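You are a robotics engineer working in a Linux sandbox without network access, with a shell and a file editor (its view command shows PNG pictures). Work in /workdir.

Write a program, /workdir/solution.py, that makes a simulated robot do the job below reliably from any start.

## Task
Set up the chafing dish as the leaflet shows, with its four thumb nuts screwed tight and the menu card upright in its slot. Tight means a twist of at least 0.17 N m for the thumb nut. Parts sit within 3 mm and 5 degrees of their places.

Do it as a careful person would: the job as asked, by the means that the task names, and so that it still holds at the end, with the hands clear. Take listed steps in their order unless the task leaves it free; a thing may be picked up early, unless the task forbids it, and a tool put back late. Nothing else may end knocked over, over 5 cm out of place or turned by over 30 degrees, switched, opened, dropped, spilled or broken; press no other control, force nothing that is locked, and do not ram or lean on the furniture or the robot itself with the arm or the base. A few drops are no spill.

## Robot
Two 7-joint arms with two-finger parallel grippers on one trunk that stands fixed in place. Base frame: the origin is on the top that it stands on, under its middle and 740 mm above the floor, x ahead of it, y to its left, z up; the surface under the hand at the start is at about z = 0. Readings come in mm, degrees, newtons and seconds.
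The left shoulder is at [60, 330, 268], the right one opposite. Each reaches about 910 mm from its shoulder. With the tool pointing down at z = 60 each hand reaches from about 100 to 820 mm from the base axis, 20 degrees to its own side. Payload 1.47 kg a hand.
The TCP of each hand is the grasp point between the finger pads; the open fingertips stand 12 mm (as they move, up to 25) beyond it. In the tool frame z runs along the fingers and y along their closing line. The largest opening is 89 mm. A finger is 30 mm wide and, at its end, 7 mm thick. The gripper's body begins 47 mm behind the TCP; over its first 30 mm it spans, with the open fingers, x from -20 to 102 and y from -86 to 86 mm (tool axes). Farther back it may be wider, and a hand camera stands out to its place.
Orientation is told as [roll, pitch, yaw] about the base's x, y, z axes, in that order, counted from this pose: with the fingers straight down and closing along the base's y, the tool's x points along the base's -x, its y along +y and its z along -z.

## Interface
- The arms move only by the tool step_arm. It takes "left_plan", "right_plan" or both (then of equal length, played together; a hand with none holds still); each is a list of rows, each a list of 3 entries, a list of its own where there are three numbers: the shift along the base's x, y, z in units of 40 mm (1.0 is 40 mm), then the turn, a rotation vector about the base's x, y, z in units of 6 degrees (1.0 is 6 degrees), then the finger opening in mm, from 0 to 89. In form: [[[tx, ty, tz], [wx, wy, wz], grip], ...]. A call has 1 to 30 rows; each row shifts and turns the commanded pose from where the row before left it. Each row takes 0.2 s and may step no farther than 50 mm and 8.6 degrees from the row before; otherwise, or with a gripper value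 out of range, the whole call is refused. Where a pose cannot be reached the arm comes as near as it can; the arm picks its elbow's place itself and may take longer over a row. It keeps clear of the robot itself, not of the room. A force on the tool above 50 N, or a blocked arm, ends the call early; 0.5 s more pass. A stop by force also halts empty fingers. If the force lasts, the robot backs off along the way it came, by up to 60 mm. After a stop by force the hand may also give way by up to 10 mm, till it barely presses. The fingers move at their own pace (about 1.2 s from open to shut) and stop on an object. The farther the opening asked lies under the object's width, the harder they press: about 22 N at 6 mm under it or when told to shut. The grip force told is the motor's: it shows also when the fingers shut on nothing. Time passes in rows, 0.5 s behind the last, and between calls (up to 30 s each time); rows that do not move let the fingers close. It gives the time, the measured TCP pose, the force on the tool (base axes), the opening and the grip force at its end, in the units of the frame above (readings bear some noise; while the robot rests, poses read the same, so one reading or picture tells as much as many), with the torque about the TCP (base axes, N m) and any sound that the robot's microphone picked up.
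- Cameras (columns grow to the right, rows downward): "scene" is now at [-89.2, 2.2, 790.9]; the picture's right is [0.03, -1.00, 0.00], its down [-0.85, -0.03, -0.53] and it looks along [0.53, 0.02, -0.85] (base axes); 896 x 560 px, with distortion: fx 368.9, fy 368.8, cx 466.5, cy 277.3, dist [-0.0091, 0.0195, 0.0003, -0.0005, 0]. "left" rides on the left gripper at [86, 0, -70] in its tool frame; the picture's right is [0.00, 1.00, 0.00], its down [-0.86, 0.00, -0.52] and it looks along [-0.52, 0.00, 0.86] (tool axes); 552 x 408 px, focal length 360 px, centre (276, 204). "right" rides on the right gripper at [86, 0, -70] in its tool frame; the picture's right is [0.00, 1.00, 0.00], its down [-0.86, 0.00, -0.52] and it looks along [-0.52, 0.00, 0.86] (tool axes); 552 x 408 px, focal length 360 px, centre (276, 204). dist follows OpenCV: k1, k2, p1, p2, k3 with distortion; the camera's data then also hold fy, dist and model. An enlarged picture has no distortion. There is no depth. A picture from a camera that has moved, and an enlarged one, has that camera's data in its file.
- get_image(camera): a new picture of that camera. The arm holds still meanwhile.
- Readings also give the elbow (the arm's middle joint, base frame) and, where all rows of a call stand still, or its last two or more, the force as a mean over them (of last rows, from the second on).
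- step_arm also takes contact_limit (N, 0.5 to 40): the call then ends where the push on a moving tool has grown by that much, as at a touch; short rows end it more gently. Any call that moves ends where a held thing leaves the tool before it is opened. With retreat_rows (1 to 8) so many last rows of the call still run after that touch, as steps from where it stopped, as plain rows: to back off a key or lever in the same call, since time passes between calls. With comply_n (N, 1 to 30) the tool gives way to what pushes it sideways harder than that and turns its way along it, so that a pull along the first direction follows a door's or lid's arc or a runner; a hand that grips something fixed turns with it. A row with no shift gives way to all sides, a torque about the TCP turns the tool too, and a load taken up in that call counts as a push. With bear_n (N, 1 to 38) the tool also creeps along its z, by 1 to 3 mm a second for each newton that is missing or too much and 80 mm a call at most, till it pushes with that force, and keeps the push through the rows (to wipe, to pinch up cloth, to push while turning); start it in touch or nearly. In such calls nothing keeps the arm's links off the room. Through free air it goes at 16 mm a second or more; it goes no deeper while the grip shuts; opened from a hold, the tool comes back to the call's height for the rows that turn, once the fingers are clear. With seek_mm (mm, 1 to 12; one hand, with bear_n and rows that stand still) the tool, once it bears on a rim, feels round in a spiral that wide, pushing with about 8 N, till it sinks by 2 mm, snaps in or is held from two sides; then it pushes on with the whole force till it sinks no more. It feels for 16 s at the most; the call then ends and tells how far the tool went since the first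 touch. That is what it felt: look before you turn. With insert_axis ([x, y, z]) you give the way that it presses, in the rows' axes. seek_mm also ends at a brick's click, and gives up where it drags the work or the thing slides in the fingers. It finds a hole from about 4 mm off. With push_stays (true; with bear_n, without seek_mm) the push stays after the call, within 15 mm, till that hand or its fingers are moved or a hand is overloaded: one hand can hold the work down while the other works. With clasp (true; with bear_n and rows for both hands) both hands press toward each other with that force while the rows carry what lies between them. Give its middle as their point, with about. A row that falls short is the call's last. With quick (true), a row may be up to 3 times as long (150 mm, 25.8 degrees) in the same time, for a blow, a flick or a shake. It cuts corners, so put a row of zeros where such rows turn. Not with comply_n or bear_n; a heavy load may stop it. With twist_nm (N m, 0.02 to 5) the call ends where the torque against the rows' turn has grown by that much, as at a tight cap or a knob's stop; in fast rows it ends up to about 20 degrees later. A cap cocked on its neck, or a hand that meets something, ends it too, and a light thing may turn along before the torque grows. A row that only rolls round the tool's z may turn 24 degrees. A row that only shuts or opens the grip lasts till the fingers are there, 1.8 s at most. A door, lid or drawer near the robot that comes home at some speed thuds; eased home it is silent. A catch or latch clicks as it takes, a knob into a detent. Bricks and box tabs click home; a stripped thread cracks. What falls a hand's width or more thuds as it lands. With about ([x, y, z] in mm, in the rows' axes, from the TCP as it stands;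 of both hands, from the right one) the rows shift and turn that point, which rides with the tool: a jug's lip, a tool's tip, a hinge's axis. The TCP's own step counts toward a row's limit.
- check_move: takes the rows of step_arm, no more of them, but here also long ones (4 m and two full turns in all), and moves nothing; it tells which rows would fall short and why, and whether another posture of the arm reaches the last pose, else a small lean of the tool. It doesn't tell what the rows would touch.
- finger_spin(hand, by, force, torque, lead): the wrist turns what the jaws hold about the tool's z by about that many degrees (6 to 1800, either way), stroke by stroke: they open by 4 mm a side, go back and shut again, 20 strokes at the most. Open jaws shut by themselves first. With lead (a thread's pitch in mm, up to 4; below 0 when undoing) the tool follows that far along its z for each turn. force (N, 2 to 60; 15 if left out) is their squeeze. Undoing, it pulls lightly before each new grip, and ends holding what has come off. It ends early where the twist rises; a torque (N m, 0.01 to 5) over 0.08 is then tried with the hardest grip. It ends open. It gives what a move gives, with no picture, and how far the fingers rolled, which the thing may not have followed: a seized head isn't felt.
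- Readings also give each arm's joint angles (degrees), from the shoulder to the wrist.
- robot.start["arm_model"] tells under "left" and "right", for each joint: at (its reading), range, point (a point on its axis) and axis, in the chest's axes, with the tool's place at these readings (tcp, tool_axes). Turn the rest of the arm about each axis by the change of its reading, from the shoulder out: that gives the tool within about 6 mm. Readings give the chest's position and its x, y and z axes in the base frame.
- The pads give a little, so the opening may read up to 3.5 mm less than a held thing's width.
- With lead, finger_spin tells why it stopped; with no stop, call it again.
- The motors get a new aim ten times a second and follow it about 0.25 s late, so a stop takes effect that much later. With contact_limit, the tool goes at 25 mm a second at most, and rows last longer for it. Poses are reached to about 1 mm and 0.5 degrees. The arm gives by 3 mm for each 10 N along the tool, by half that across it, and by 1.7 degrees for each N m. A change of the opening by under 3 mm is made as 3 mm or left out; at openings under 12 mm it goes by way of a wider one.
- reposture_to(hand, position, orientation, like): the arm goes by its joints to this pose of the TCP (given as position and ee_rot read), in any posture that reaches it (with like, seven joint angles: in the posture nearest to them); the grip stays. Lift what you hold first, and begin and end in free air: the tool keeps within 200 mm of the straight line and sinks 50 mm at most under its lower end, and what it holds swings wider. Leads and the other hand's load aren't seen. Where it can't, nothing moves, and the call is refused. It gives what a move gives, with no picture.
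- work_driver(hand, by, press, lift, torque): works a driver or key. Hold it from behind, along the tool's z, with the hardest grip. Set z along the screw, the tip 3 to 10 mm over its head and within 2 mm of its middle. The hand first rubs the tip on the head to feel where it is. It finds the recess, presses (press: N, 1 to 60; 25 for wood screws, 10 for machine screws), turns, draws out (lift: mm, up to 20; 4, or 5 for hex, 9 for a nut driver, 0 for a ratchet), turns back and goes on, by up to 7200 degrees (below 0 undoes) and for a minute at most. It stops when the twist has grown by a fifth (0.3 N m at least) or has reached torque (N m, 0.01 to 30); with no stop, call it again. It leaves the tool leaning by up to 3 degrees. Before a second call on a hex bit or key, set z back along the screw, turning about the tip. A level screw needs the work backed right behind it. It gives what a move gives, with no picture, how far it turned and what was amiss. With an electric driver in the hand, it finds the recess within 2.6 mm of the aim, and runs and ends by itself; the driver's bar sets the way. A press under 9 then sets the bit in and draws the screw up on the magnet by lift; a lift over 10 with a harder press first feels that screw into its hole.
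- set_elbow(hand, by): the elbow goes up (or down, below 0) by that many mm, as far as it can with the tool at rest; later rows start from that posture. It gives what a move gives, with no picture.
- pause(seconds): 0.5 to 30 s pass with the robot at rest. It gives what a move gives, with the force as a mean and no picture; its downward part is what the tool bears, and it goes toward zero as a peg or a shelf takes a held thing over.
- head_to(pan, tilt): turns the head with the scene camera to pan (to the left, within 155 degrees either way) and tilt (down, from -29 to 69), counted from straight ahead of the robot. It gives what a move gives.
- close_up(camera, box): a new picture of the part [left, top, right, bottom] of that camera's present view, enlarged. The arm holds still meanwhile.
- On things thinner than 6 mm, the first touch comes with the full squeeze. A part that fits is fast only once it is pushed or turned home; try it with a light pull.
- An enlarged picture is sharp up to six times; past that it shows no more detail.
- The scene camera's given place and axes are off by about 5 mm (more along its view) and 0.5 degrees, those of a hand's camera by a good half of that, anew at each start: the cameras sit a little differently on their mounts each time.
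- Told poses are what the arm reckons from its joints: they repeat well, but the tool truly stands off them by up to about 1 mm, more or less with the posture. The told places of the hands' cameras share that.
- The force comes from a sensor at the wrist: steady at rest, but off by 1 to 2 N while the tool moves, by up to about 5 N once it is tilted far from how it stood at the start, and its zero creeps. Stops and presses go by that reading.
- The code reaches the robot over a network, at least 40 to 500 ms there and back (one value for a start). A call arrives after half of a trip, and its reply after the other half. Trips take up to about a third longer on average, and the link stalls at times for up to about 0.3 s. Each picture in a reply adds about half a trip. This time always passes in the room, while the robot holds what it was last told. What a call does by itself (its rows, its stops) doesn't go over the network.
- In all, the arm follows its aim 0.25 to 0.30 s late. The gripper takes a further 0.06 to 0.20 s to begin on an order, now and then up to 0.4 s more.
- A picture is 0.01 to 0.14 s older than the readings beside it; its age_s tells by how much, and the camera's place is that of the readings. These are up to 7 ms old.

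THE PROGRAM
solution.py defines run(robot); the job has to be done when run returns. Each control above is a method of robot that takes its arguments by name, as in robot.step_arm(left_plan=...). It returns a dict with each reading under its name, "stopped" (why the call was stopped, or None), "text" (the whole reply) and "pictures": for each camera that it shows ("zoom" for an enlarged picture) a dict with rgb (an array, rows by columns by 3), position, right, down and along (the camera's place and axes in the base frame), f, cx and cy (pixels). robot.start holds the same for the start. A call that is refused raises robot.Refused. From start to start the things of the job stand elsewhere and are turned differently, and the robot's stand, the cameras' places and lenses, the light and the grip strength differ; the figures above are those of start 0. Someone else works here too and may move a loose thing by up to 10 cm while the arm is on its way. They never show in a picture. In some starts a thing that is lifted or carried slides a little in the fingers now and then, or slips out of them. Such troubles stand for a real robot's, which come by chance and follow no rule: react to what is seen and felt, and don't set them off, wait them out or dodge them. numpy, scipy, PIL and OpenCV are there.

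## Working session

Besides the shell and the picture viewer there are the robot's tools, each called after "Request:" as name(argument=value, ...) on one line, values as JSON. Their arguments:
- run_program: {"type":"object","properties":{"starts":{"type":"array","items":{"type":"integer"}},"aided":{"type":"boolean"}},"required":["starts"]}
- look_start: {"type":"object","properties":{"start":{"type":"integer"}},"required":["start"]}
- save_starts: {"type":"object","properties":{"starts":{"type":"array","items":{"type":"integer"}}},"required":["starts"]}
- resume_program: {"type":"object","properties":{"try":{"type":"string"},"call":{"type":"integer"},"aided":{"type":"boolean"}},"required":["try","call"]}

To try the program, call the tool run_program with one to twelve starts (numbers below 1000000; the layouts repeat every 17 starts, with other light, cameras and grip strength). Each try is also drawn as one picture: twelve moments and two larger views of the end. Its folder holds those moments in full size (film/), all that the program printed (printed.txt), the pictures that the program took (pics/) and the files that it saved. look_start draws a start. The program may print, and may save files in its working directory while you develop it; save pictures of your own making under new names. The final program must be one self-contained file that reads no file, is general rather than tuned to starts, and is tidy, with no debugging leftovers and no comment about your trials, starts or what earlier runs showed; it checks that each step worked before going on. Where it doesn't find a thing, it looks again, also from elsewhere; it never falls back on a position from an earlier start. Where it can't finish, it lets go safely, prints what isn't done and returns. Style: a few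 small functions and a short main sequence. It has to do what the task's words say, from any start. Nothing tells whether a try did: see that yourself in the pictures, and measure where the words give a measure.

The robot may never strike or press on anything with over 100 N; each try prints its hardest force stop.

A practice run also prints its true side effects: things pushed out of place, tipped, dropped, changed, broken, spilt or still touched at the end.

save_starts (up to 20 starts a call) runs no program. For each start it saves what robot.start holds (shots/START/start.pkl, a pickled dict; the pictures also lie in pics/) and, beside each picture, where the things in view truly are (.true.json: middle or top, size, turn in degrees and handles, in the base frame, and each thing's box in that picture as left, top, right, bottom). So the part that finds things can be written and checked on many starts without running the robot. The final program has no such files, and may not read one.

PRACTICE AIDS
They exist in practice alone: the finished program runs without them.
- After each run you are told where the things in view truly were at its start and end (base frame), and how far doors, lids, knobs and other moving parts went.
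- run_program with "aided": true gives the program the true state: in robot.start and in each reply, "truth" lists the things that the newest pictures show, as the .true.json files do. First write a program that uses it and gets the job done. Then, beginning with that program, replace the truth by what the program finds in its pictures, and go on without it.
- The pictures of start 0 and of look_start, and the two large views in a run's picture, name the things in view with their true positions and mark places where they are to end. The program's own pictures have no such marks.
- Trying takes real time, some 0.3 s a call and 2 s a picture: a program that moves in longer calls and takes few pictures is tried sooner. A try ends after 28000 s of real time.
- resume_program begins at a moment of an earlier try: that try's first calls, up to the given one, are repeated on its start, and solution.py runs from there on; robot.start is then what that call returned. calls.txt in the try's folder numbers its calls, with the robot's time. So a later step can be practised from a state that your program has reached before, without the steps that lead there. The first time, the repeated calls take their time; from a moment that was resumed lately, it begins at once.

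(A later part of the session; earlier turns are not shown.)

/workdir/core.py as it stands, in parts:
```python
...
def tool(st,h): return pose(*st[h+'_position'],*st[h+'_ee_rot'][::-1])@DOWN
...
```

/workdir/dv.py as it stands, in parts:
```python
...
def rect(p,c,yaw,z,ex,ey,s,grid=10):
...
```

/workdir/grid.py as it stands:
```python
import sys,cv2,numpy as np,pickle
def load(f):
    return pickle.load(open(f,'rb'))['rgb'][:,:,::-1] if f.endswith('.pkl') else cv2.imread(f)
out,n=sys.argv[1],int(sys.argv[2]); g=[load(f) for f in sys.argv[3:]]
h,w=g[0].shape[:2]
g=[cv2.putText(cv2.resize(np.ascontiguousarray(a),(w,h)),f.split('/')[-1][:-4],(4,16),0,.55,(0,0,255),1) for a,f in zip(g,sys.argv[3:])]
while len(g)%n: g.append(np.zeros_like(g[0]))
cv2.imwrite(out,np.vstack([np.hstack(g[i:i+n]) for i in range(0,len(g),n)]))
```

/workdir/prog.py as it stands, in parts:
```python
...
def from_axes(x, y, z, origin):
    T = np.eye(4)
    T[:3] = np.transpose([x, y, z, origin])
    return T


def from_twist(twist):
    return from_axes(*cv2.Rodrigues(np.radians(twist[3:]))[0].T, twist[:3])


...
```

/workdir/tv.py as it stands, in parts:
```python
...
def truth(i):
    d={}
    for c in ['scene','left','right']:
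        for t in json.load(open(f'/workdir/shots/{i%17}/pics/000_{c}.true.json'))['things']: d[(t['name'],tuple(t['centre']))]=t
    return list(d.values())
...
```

View /workdir/v/a.png

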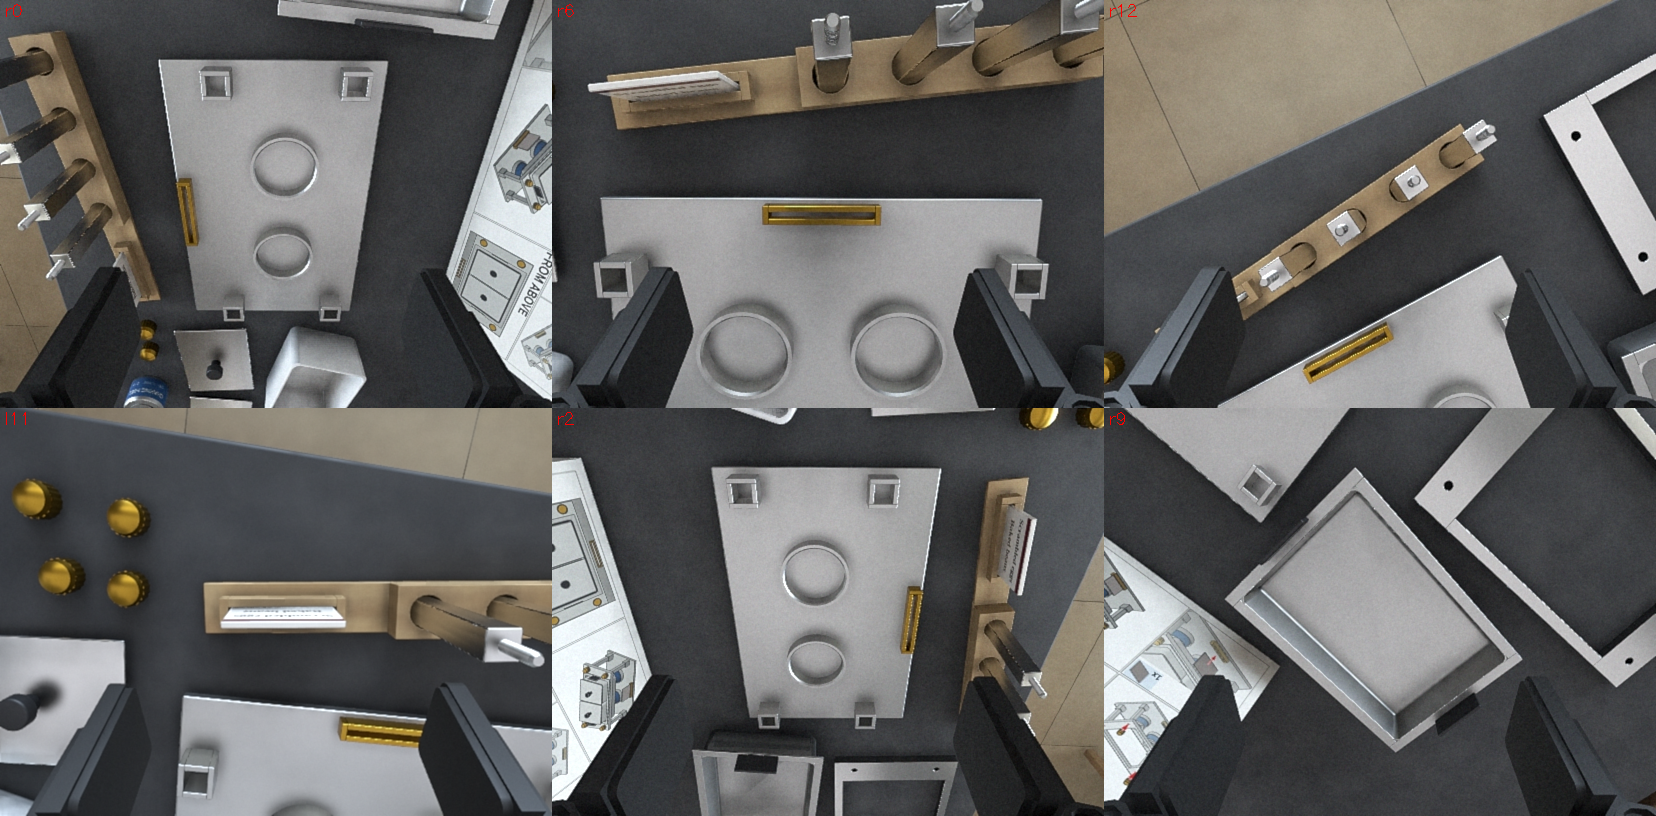

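```bash
cd /workdir && cat > t1.py <<'E'
from dv import *
import prog as P
cal=pickle.load(open('cal0.pkl','rb')); print(cal)
def lp(n):
    p=dict(pickle.load(open(f'runs/006_start0/{n}.pkl','rb'))); h='right' if n[0]=='r' else 'left'
    T=P.from_axes(p['right'],p['down'],p['along'],p['position'])@P.from_twist(np.array(cal[h]))
    p['right'],p['down'],p['along'],p['position']=T[:3].T
    return p
if __name__=='__main__':
    yaw=np.degrees(np.arctan2(12+76,650-771)); print(yaw)
    ims=[rect(lp(n),(650,12),yaw,z,180,35,4) for n in ('r6','r12','l11') for z in (5,25)]
    cv2.imwrite('v/a.png',np.vstack(ims))
E
python t1.py; python - <<'E'
import sys; sys.path.insert(0,'/workdir')
from tv import truth
for t in truth(0): print(t)
E
```

```text
(array([ 1.03646252,  1.90790072, -2.16938442,  0.40671699,  0.09043304,
       -0.25363562]), array([-3.81226557, -2.12845149,  0.79671989, -0.33766664,  0.0821198 ,
        0.10249175]))
143.9726266148964
{'name': 'burner tray', 'centre': [525.0, -119.0, 17.0], 'size': [310.0, 202.0, 34.0], 'yaw': 138.0, 'tilt': 0, 'foot_top_z': [0.0, 34.0], 'box': [182, 8, 546, 335]}
{'name': 'square leg', 'centre': [771.0, -76.0, 66.0], 'size': [16.0, 16.0, 121.0], 'yaw': 144.0, 'tilt': 0, 'foot_top_z': [5.0, 126.0], 'box': [357, 370, 382, 408]}
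{'name': 'square leg', 'centre': [731.0, -46.0, 66.0], 'size': [16.0, 16.0, 121.0], 'yaw': 144.0, 'tilt': 0, 'foot_top_z': [5.0, 126.0], 'box': [384, 350, 419, 408]}
{'name': 'square leg', 'centre': [690.0, -17.0, 66.0], 'size': [16.0, 16.0, 121.0], 'yaw': 144.0, 'tilt': 0, 'foot_top_z': [5.0, 126.0]}
{'name': 'square leg', 'centre': [650.0, 12.0, 66.0], 'size': [16.0, 16.0, 121.0], 'yaw': 144.0, 'tilt': 0, 'foot_top_z': [5.0, 126.0]}
{'name': 'fuel can', 'centre': [405.0, 251.0, 21.0], 'size': [58.0, 58.0, 42.0], 'yaw': 129.0, 'tilt': 0, 'foot_top_z': [0.0, 42.0]}
{'name': 'fuel can', 'centre': [367.0, 343.0, 21.0], 'size': [58.0, 58.0, 42.0], 'yaw': 127.0, 'tilt': 0, 'foot_top_z': [0.0, 42.0]}
{'name': 'pan frame', 'centre': [891.0, -307.0, 6.0], 'size': [306.0, 178.0, 12.0], 'yaw': 139.0, 'tilt': 0, 'foot_top_z': [0.0, 12.0], 'box': [128, 338, 313, 408]}
{'name': 'water pan', 'centre': [684.0, -392.0, 35.0], 'size': [236.0, 166.0, 70.0], 'yaw': 133.0, 'tilt': 0, 'foot_top_z': [0.0, 70.0], 'box': [0, 236, 228, 408]}
{'name': 'food dish', 'centre': [288.0, 21.0, 32.0], 'size': [102.0, 138.0, 64.0], 'yaw': -149.0, 'tilt': 0, 'foot_top_z': [0.0, 64.0], 'box': [499, 0, 552, 47]}
{'name': 'dish lid', 'centre': [384.0, 120.0, 16.0], 'size': [100.0, 138.0, 31.0], 'yaw': -129.0, 'tilt': 0, 'foot_top_z': [0.0, 31.0]}
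{'name': 'food dish', 'centre': [148.0, 149.0, 32.0], 'size': [102.0, 138.0, 64.0], 'yaw': -139.0, 'tilt': 0, 'foot_top_z': [0.0, 64.0]}
{'name': 'dish lid', 'centre': [268.0, 235.0, 16.0], 'size': [100.0, 138.0, 31.0], 'yaw': -139.0, 'tilt': 0, 'foot_top_z': [0.0, 31.0]}
{'name': 'menu card', 'centre': [573.0, 68.0, 33.0], 'size': [70.0, 4.0, 55.0], 'yaw': 144.0, 'tilt': 0, 'foot_top_z': [5.0, 60.0], 'box': [495, 233, 552, 305]}
{'name': 'thumb nut', 'centre': [526.0, 179.0, 10.0], 'size': [25.0, 25.0, 20.0], 'yaw': 131.0, 'tilt': 0, 'foot_top_z': [0.0, 20.0]}
{'name': 'thumb nut', 'centre': [485.0, 224.0, 10.0], 'size': [25.0, 25.0, 20.0], 'yaw': 153.0, 'tilt': 0, 'foot_top_z': [0.0, 20.0]}Traceback (most recent call last):
  File "/workdir/t1.py", line 11, in <module>
    ims=[rect(lp(n),(650,12),yaw,z,180,35,4) for n in ('r6','r12','l11') for z in (5,25)]
              ~~^^^
  File "/workdir/t1.py", line 6, in lp
    T=P.from_axes(p['right'],p['down'],p['along'],p['position'])@P.from_twist(np.array(cal[h]))
                                                                                       ~~~^^^
TypeError: tuple indices must be integers or slices, not str
```

View /workdir/v/a.png

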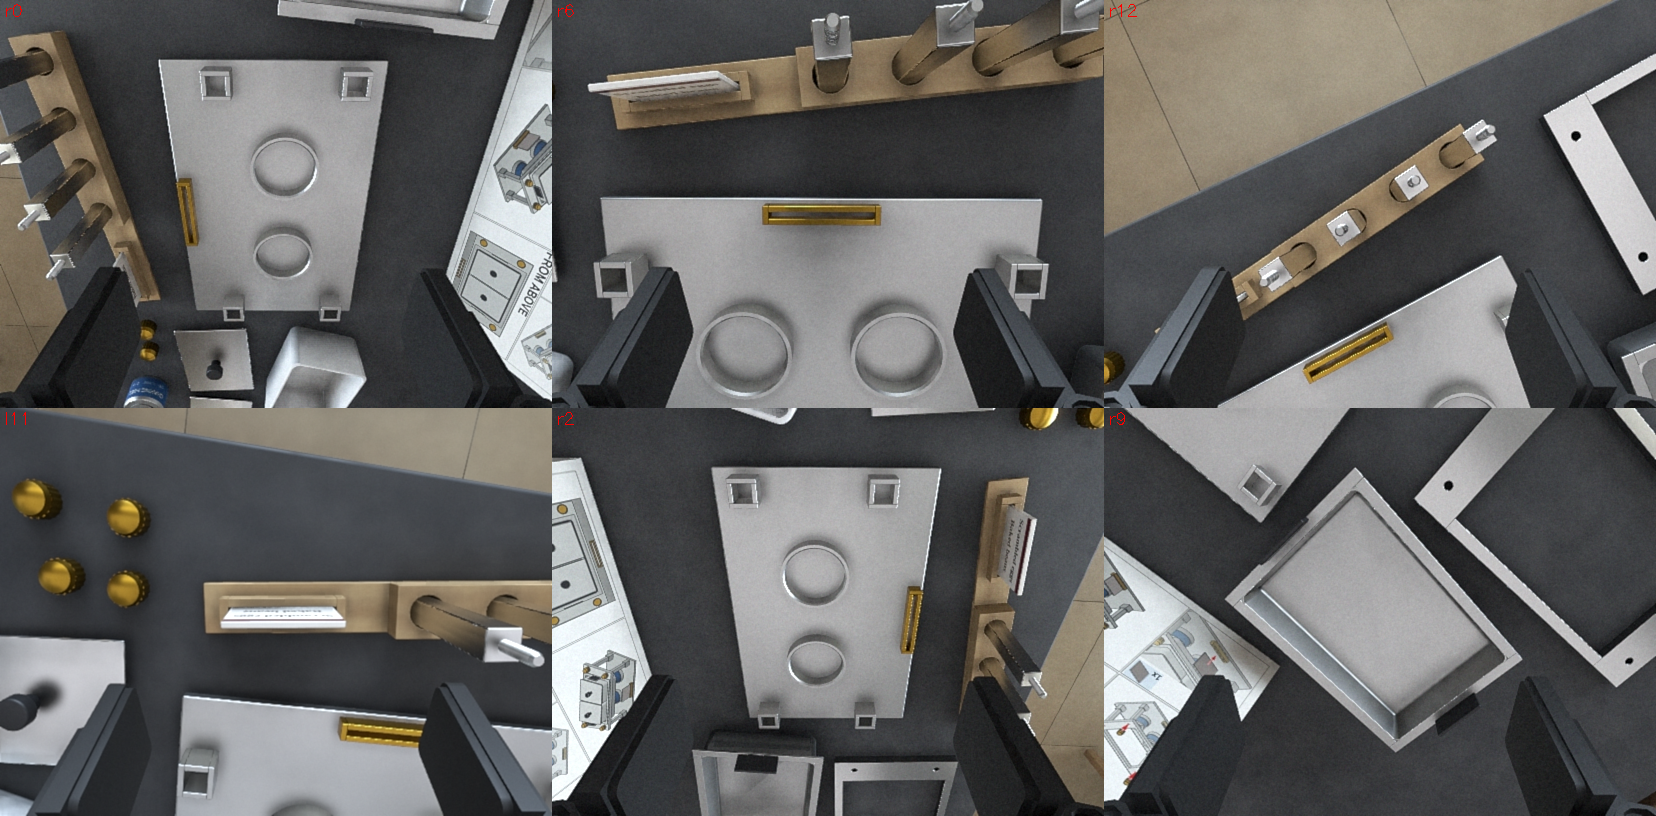

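```bash
cd /workdir && sed -i "s/np.array(cal\[h\])/cal[h=='left']/" t1.py && python t1.py
```

```text
(array([ 1.03646252,  1.90790072, -2.16938442,  0.40671699,  0.09043304,
       -0.25363562]), array([-3.81226557, -2.12845149,  0.79671989, -0.33766664,  0.0821198 ,
        0.10249175]))
143.9726266148964
```

View /workdir/v/a.png

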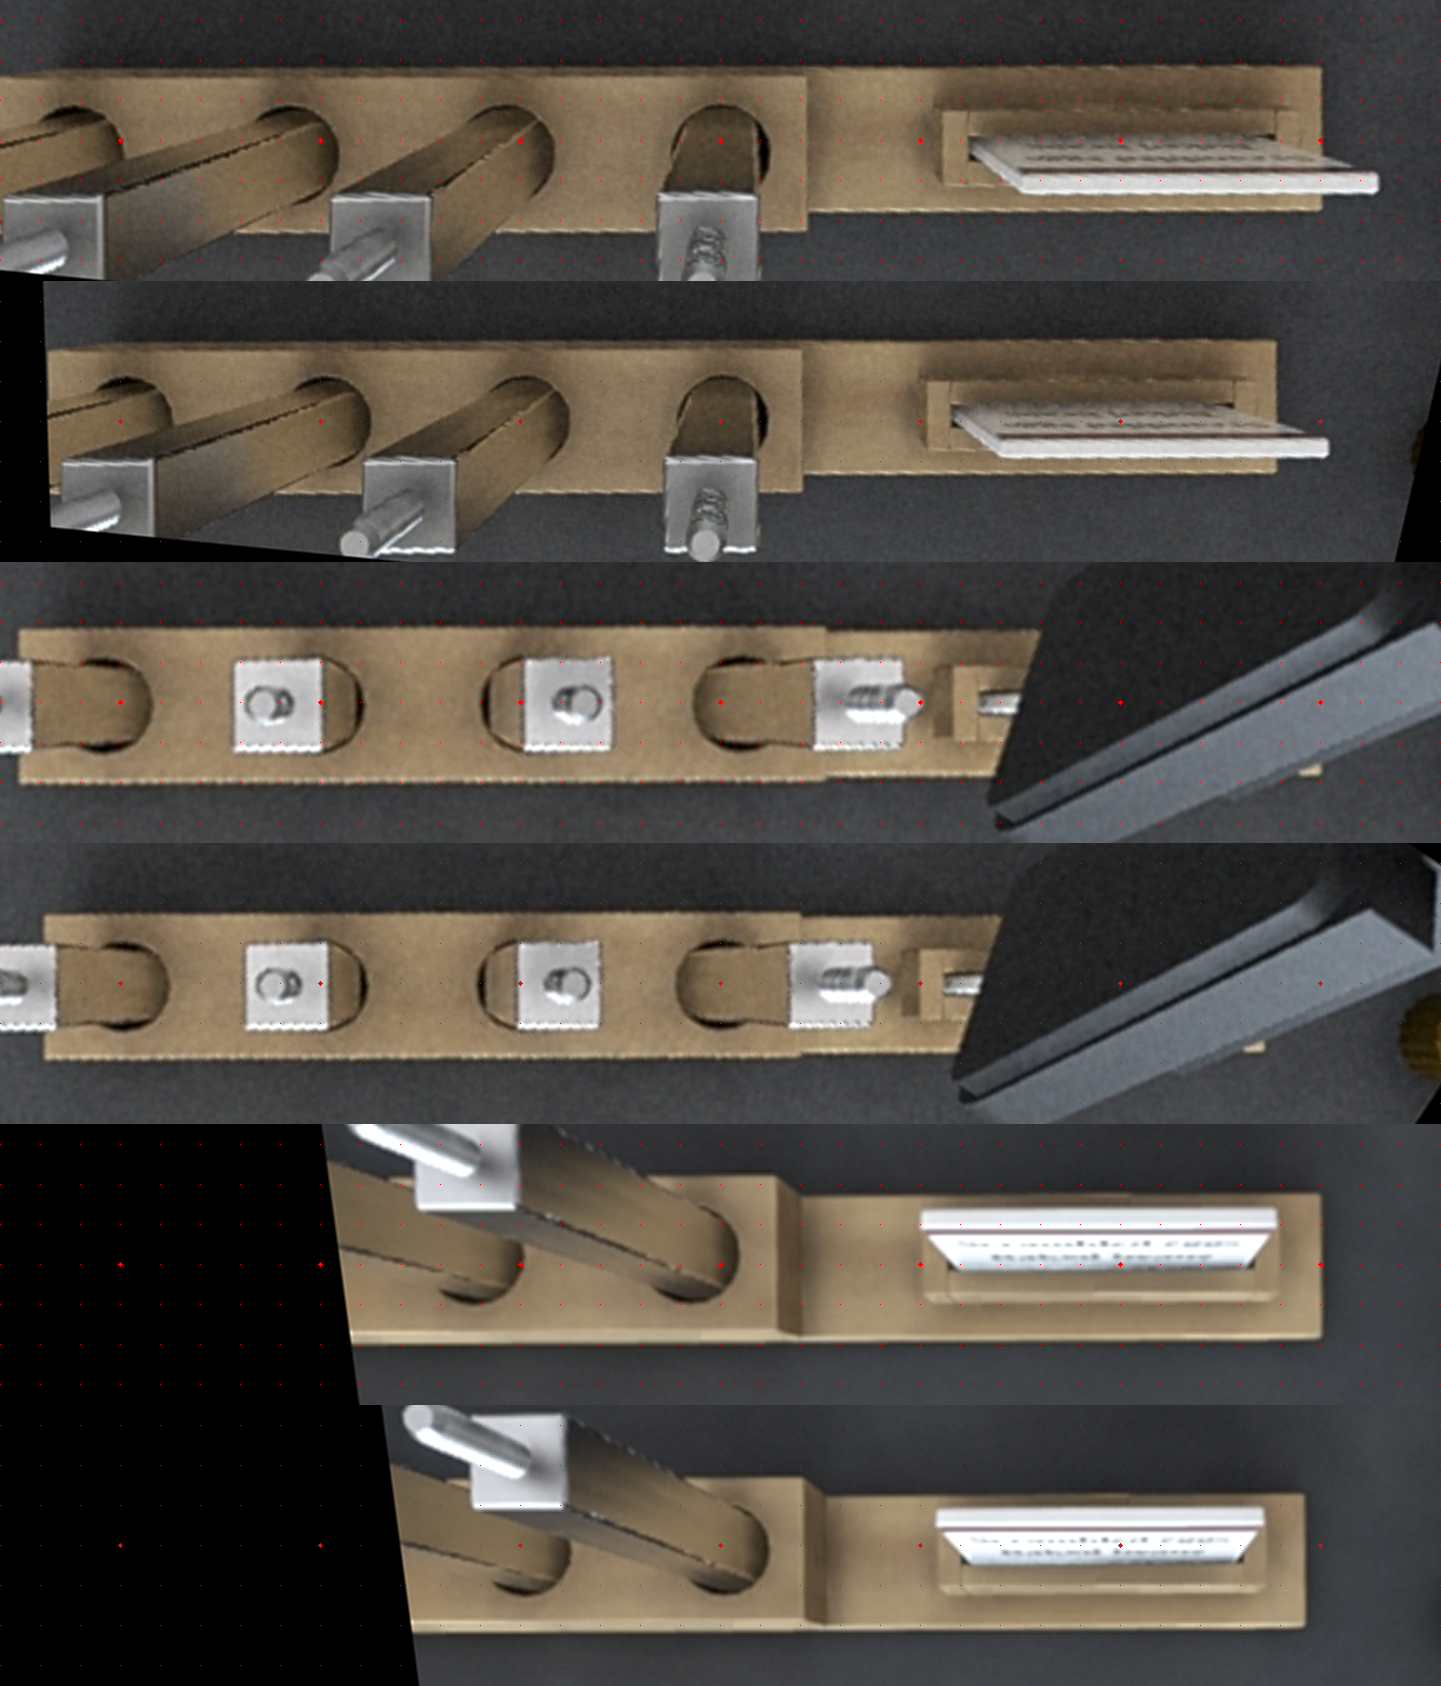

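```bash
cd /workdir && ls -l --time-style=full-iso runs/008_start*/calls.txt runs/008_start*/scene.pkl | awk '{print $7,$9}'; cat runs/008_start0/calls.txt; cat solution.py; python - <<'E'
import pickle
s=pickle.load(open('/workdir/shots/0/start.pkl','rb'))
print({k:(v if k not in('pictures','text','arm_model') else '...') for k,v in s.items()})
p=pickle.load(open('/workdir/runs/007_start0/sock.pkl','rb'))
print({k:v for k,v in p.items() if k!='rgb'})
E
```

```text
00:00:00.000000000 runs/008_start0/calls.txt
06:38:56.139419482 runs/008_start0/scene.pkl
00:00:00.000000000 runs/008_start1/calls.txt
06:38:54.126346652 runs/008_start1/scene.pkl
00:00:00.000000000 runs/008_start14/calls.txt
06:38:56.605883455 runs/008_start14/scene.pkl
00:00:00.000000000 runs/008_start15/calls.txt
06:38:37.601822027 runs/008_start15/scene.pkl
00:00:00.000000000 runs/008_start2/calls.txt
06:38:40.658615539 runs/008_start2/scene.pkl
00:00:00.000000000 runs/008_start3/calls.txt
06:38:38.961822084 runs/008_start3/scene.pkl
00:00:00.000000000 runs/008_start5/calls.txt
06:38:51.969822633 runs/008_start5/scene.pkl
00:00:00.000000000 runs/008_start9/calls.txt
06:38:39.672979814 runs/008_start9/scene.pkl
1 1.7 s step_arm
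2 5.7 s reposture_to
3 9.6 s reposture_to
4 11.0 s head_to
5 11.2 s get_image
6 11.7 s close_up
7 12.1 s close_up
8 12.6 s close_up
import sys; sys.path.insert(0,'/workdir')
import core; core.print=lambda *a:None
from core import *
def run(robot):
    s=robot.start
    plans={}
    for h in ('left','right'):
        plans[h+'_plan']=[[[0,0,(430-s[h+'_position'][2])/200],[0,0,0],89]]*5
    r=robot.step_arm(**plans)
    a=hop(robot,'right',pose(220,-620,430,yaw=119)@DOWN)
    b=hop(robot,'left',pose(60,660,430,yaw=-90)@DOWN)
    r=robot.head_to(pan=0,tilt=52)
    print(a['stopped'],b['stopped'],list(r['pictures']))
    out=[robot.get_image(camera='scene')['pictures']['scene']]
    out.append(robot.close_up(camera='scene',box=[180,130,500,450])['pictures']['zoom'])
    out.append(robot.close_up(camera='scene',box=[400,110,848,450])['pictures']['zoom'])
    out.append(robot.close_up(camera='scene',box=[200,100,790,470])['pictures']['zoom'])
    pickle.dump(out,open('scene.pkl','wb'))
{'stopped': None, 'text': '...', 'time': 0.0, 'left_position': [364.9, 143.4, 330.0], 'left_ee_rot': [0.0, 0.0, 0.1], 'left_force': [0.0, 0.0, 0.0], 'left_wrist_torque': [0.0, 0.0, 0.0], 'left_finger_gap': 88.8, 'left_finger_force': 0.0, 'left_joint angles': [44.3, -24.1, -10.3, 123.2, -4.2, 80.5, -144.3], 'left_elbow': [14.9, 386.8, 557.0], 'right_position': [418.6, -197.4, 245.4], 'right_ee_rot': [0.0, 0.0, 0.0], 'right_force': [0.0, 0.0, 0.0], 'right_wrist_torque': [0.0, 0.0, 0.0], 'right_finger_gap': 88.8, 'right_finger_force': 0.2, 'right_joint angles': [65.9, -23.4, -40.3, 131.3, -16.1, 67.8, -145.7], 'right_elbow': [57.8, -417.0, 553.0], 'chest position': [0.0, 0.1, 268.1], 'chest axes': [[1.0, 0.0, 0.0], [0.0, 1.0, 0.0], [0.0, 0.0, 1.0]], 'head pan, tilt': [1.7, 58.0], 'pictures': '...',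 'arm_model': '...'}Traceback (most recent call last):
  File "<stdin>", line 4, in <module>
FileNotFoundError: [Errno 2] No such file or directory: '/workdir/runs/007_start0/sock.pkl'
```

```bash
cd /workdir && python grid.py v/a.png 2 runs/003_start0/pics/006_zoom.png runs/003_start0/pics/007_zoom.png runs/003_start0/pics/008_zoom.png runs/003_start0/pics/009_zoom.png runs/003_start0/pics/010_zoom.png runs/003_start0/pics/005_right.png
```

```text
(no output)
```

View /workdir/v/a.png

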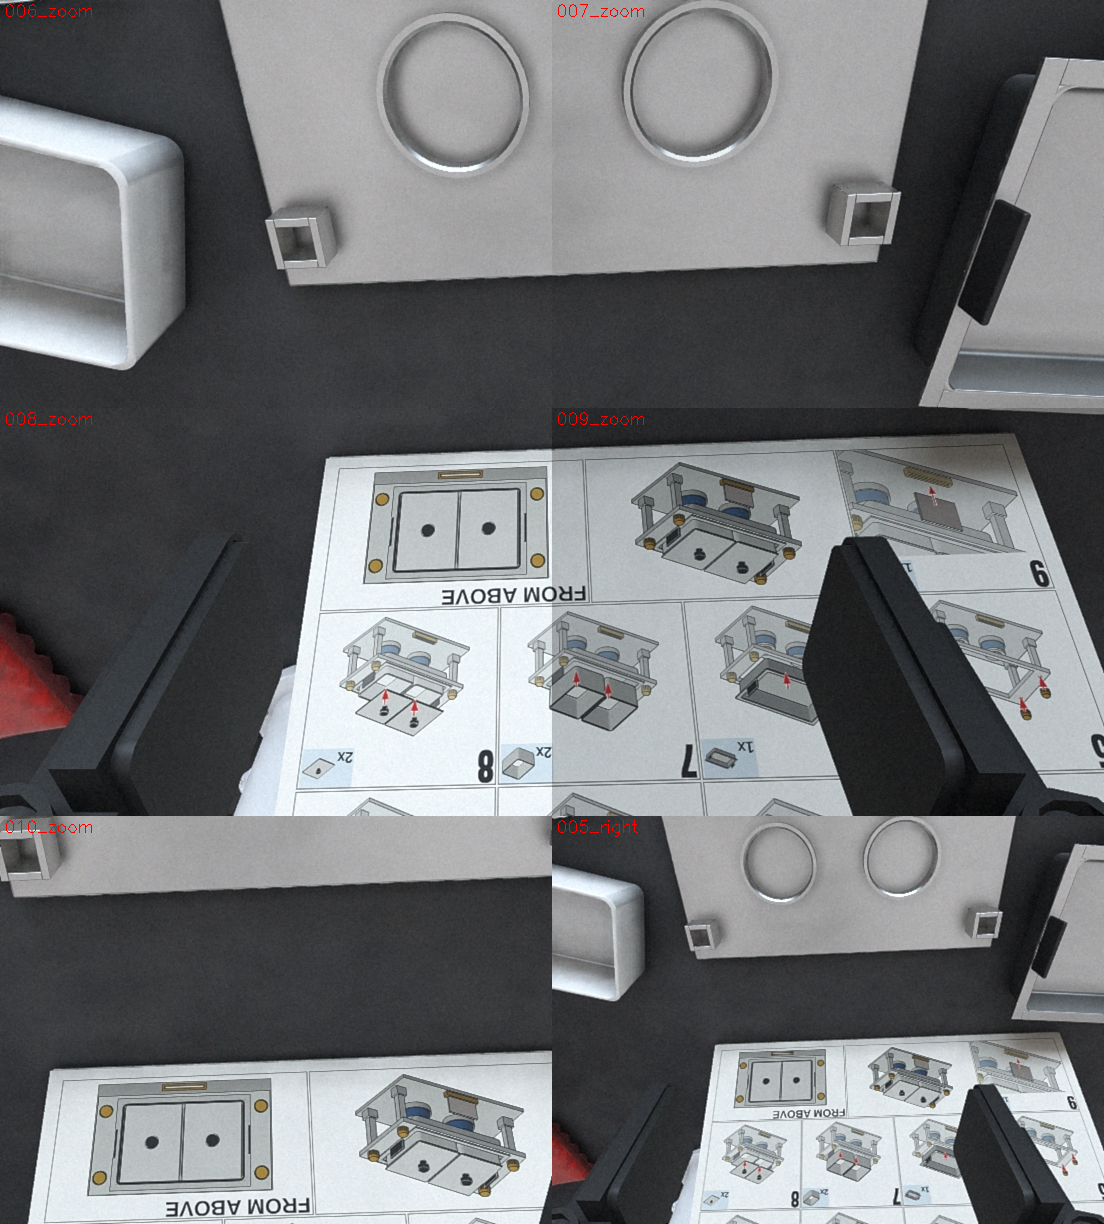

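```bash
cd /workdir && python - <<'E'
import pickle,numpy as np
from tv import truth
for i in range(17):
    s=pickle.load(open(f'/workdir/shots/{i}/start.pkl','rb'))
    t=[a for a in truth(i) if a['name']=='burner tray'][0]
    print(i,s['chest position'],s['pictures']['scene']['position'].round(),t['foot_top_z'],t['centre'],t['yaw'],s['left_position'],s['right_position'])
E
ls runs/008_start0/film runs/007_start0; python grid.py v/a.png 2 runs/008_start0/film/*1[01]*.png runs/008_start5/film/*1[01]*.png 2>&1 | tail -1
```

```text
0 [0.0, 0.1, 268.1] [-89.   2. 791.] [0.0, 34.0] [525.0, -119.0, 17.0] 138.0 [364.9, 143.4, 330.0] [418.6, -197.4, 245.4]
1 [0.0, -0.0, 268.2] [-82.  13. 801.] [0.0, 34.0] [567.0, 108.0, 17.0] 88.0 [486.7, 435.9, 281.0] [462.3, -21.2, 302.4]
2 [-0.0, -0.1, 268.1] [-90.   6. 790.] [0.0, 34.0] [522.0, -91.0, 17.0] 134.0 [377.2, 105.7, 333.0] [430.1, -170.9, 272.9]
3 [0.0, -0.0, 268.0] [-91.  -2. 789.] [0.0, 34.0] [524.0, -118.0, 17.0] 132.0 [368.9, 130.6, 306.5] [428.3, -258.2, 343.5]
4 [-0.1, -0.0, 267.8] [-93.   9. 788.] [0.0, 34.0] [556.0, -86.0, 17.0] 139.0 [378.0, 102.5, 322.7] [410.9, -212.9, 250.2]
5 [0.2, -0.1, 268.1] [-79.  23. 810.] [0.0, 34.0] [543.0, 113.0, 17.0] 91.0 [472.5, 450.0, 251.6] [389.4, -36.4, 302.7]
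6 [0.1, 0.0, 267.9] [-91.   5. 789.] [0.0, 34.0] [539.0, -94.0, 17.0] 133.0 [367.1, 135.7, 346.7] [424.6, -183.8, 311.8]
7 [-0.1, -0.0, 268.0] [-91.   4. 789.] [0.0, 34.0] [531.0, -95.0, 17.0] 136.0 [442.3, 135.6, 277.7] [352.0, -171.8, 328.4]
8 [0.0, 0.1, 268.2] [-91.   2. 789.] [0.0, 34.0] [566.0, -86.0, 17.0] 140.0 [360.4, 153.0, 318.3] [479.5, -236.1, 301.9]
9 [-0.0, 0.2, 267.9] [-92.   5. 788.] [0.0, 34.0] [528.0, -102.0, 17.0] 128.0 [438.5, 147.7, 280.3] [409.0, -217.0, 317.1]
10 [-0.1, 0.0, 268.1] [-90.   1. 790.] [0.0, 34.0] [573.0, -90.0, 17.0] 135.0 [436.8, 152.9, 277.4] [367.2, -135.9, 308.7]
11 [-0.0, 0.1, 268.0] [-92.  13. 790.] [0.0, 34.0] [539.0, -98.0, 17.0] 134.0 [434.3, 160.7, 270.7] [425.3, -180.6, 285.0]
12 [-0.2, 0.1, 267.8] [-89.  -2. 791.] [0.0, 34.0] [530.0, -110.0, 17.0] 144.0 [427.9, 177.2, 266.0] [364.5, -143.7, 310.2]
13 [0.1, -0.0, 268.1] [-82.  14. 801.] [0.0, 34.0] [551.0, 93.0, 17.0] 84.0 [451.1, 329.0, 242.4] [462.2, -32.6, 250.5]
14 [-0.0, -0.0, 267.9] [-89.  -2. 791.] [0.0, 34.0] [537.0, -117.0, 17.0] 131.0 [422.7, 188.9, 259.1] [419.3, -195.7, 292.0]
15 [-0.0, 0.1, 267.9] [-90.  -2. 786.] [0.0, 34.0] [545.0, -101.0, 17.0] 133.0 [371.3, 126.2, 302.9] [416.5, -201.3, 313.3]
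16 [0.1, -0.0, 268.1] [-92.  -2. 788.] [0.0, 34.0] [549.0, -81.0, 17.0] 140.0 [415.4, 203.2, 279.8] [414.3, -206.9, 278.9]
runs/007_start0:
calls.txt
can0.pkl
can1.pkl
card0.pkl
card1.pkl
dish0.pkl
dish1.pkl
film
film.png
leg0.pkl
leg1.pkl
lid0.pkl
lid1.pkl
nut0.pkl
nut1.pkl
panc.pkl
pics
printed.txt
ring0.pkl
ring1.pkl
slot0.pkl
slot1.pkl
sock0.pkl
sock1.pkl
solution.py
tab0.pkl
tab1.pkl
tab2.pkl

runs/008_start0/film:
00_0s.png
01_0s.png
02_6s.png
03_6s.png
04_6s.png
05_11s.png
06_11s.png
07_11s.png
08_11s.png
09_11s.png
10_13s.png
11_13s.png
```

View /workdir/runs/008_start5/film.png

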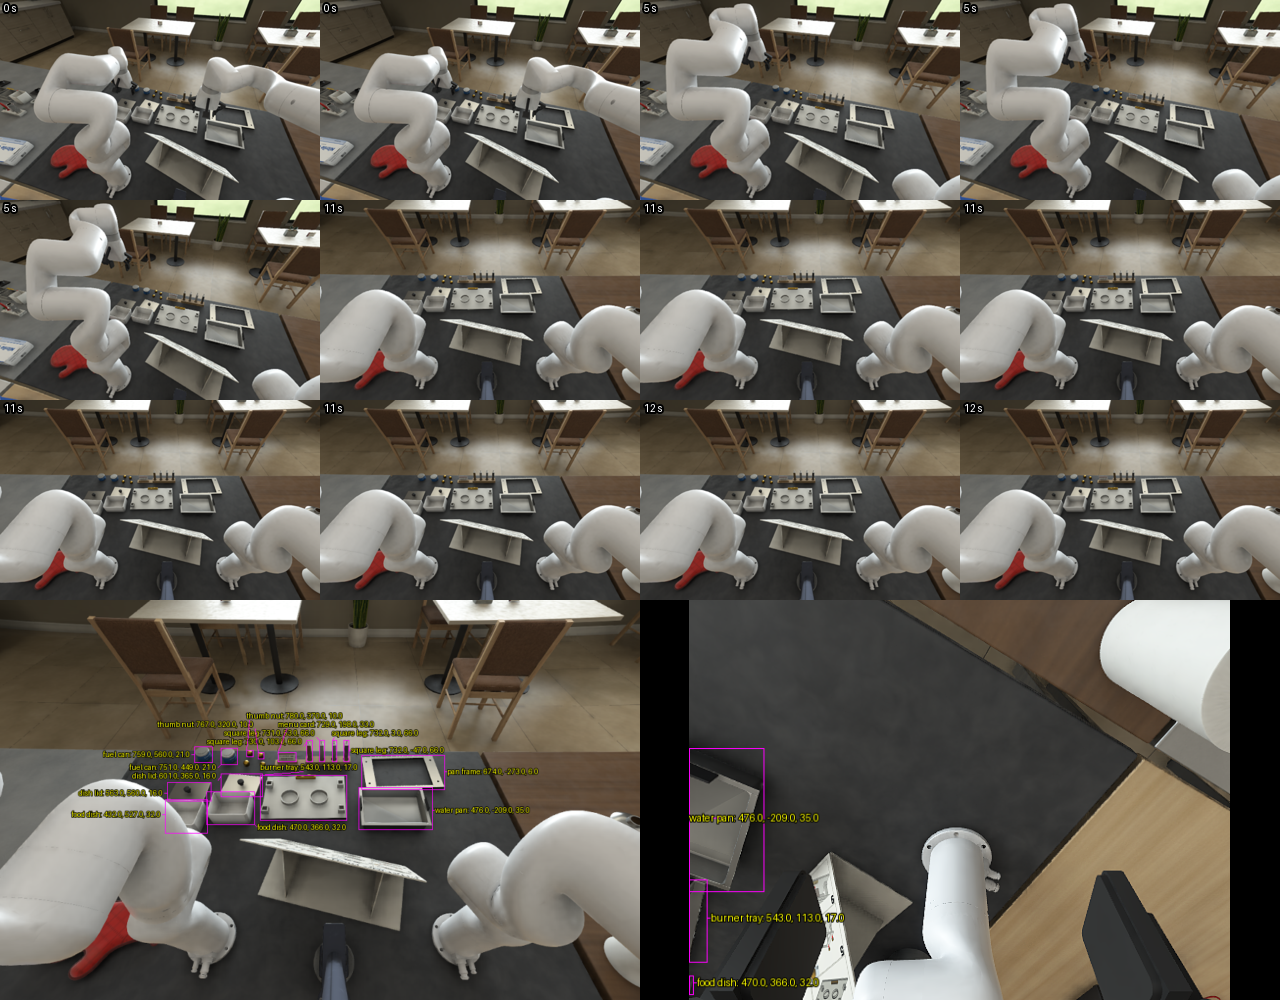

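```bash
cd /workdir && python - <<'E'
import pickle,numpy as np
from core import *
np.set_printoptions(precision=3,suppress=True)
for n in ['sock0','nut1','tab2']:
    p=pickle.load(open(f'/workdir/runs/007_start0/{n}.pkl','rb'))
    C=np.eye(4); C[:3]=np.array([p['right'],p['down'],p['along'],p['position']]).T
    for h in ('left','right'):
        X=np.linalg.inv(tool(p['state'],h))@C
        if abs(X[:3,3]).max()<150: print(n,h,X[:3],p['f'],p['cx'],p['cy'])
d=pickle.load(open('runs/008_start0/scene.pkl','rb'))
for p in d: print({k:v for k,v in p.items() if k!='rgb'})
E
```

```text
sock0 right [[  0.     -0.855  -0.518  87.48 ]
 [  1.      0.001  -0.001  -0.03 ]
 [  0.001  -0.518   0.855 -70.517]] 2132.9 275.4 201.3
nut1 left [[  0.     -0.857  -0.516  86.556]
 [  1.      0.001  -0.001   0.694]
 [  0.001  -0.516   0.857 -70.565]] 2161.2 275.4 201.6
tab2 right [[  0.002  -0.855  -0.518  87.405]
 [  1.      0.003  -0.     -0.015]
 [  0.002  -0.518   0.855 -70.689]] 980.4 276.8 202.8
{'position': array([-82.6,   0.1, 798.7]), 'right': array([ 0.001, -1.   ,  0.   ]), 'down': array([-0.788, -0.001, -0.616]), 'along': array([ 0.616,  0.001, -0.788]), 'f': 368.9, 'cx': 466.5, 'cy': 277.3, 'fy': 368.8, 'dist': array([-0.009,  0.019,  0.   , -0.001,  0.   ]), 'model': 'radial', 'age_s': 0.041}
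{'position': array([-82.6,   0.1, 798.7]), 'right': array([ 0.001, -1.   ,  0.   ]), 'down': array([-0.788, -0.001, -0.616]), 'along': array([ 0.616,  0.001, -0.788]), 'f': 648.6, 'cx': 669.5, 'cy': 259.3, 'age_s': 0.025}
{'position': array([-82.6,   0.1, 798.7]), 'right': array([ 0.001, -1.   ,  0.   ]), 'down': array([-0.788, -0.001, -0.616]), 'along': array([ 0.616,  0.001, -0.788]), 'f': 610.3, 'cx': 190.6, 'cy': 277.2, 'age_s': 0.022}
{'position': array([-82.6,   0.1, 798.7]), 'right': array([ 0.001, -1.   ,  0.   ]), 'down': array([-0.788, -0.001, -0.616]), 'along': array([ 0.616,  0.001, -0.788]), 'f': 560.7, 'cx': 405.0, 'cy': 269.9, 'age_s': 0.026}
```

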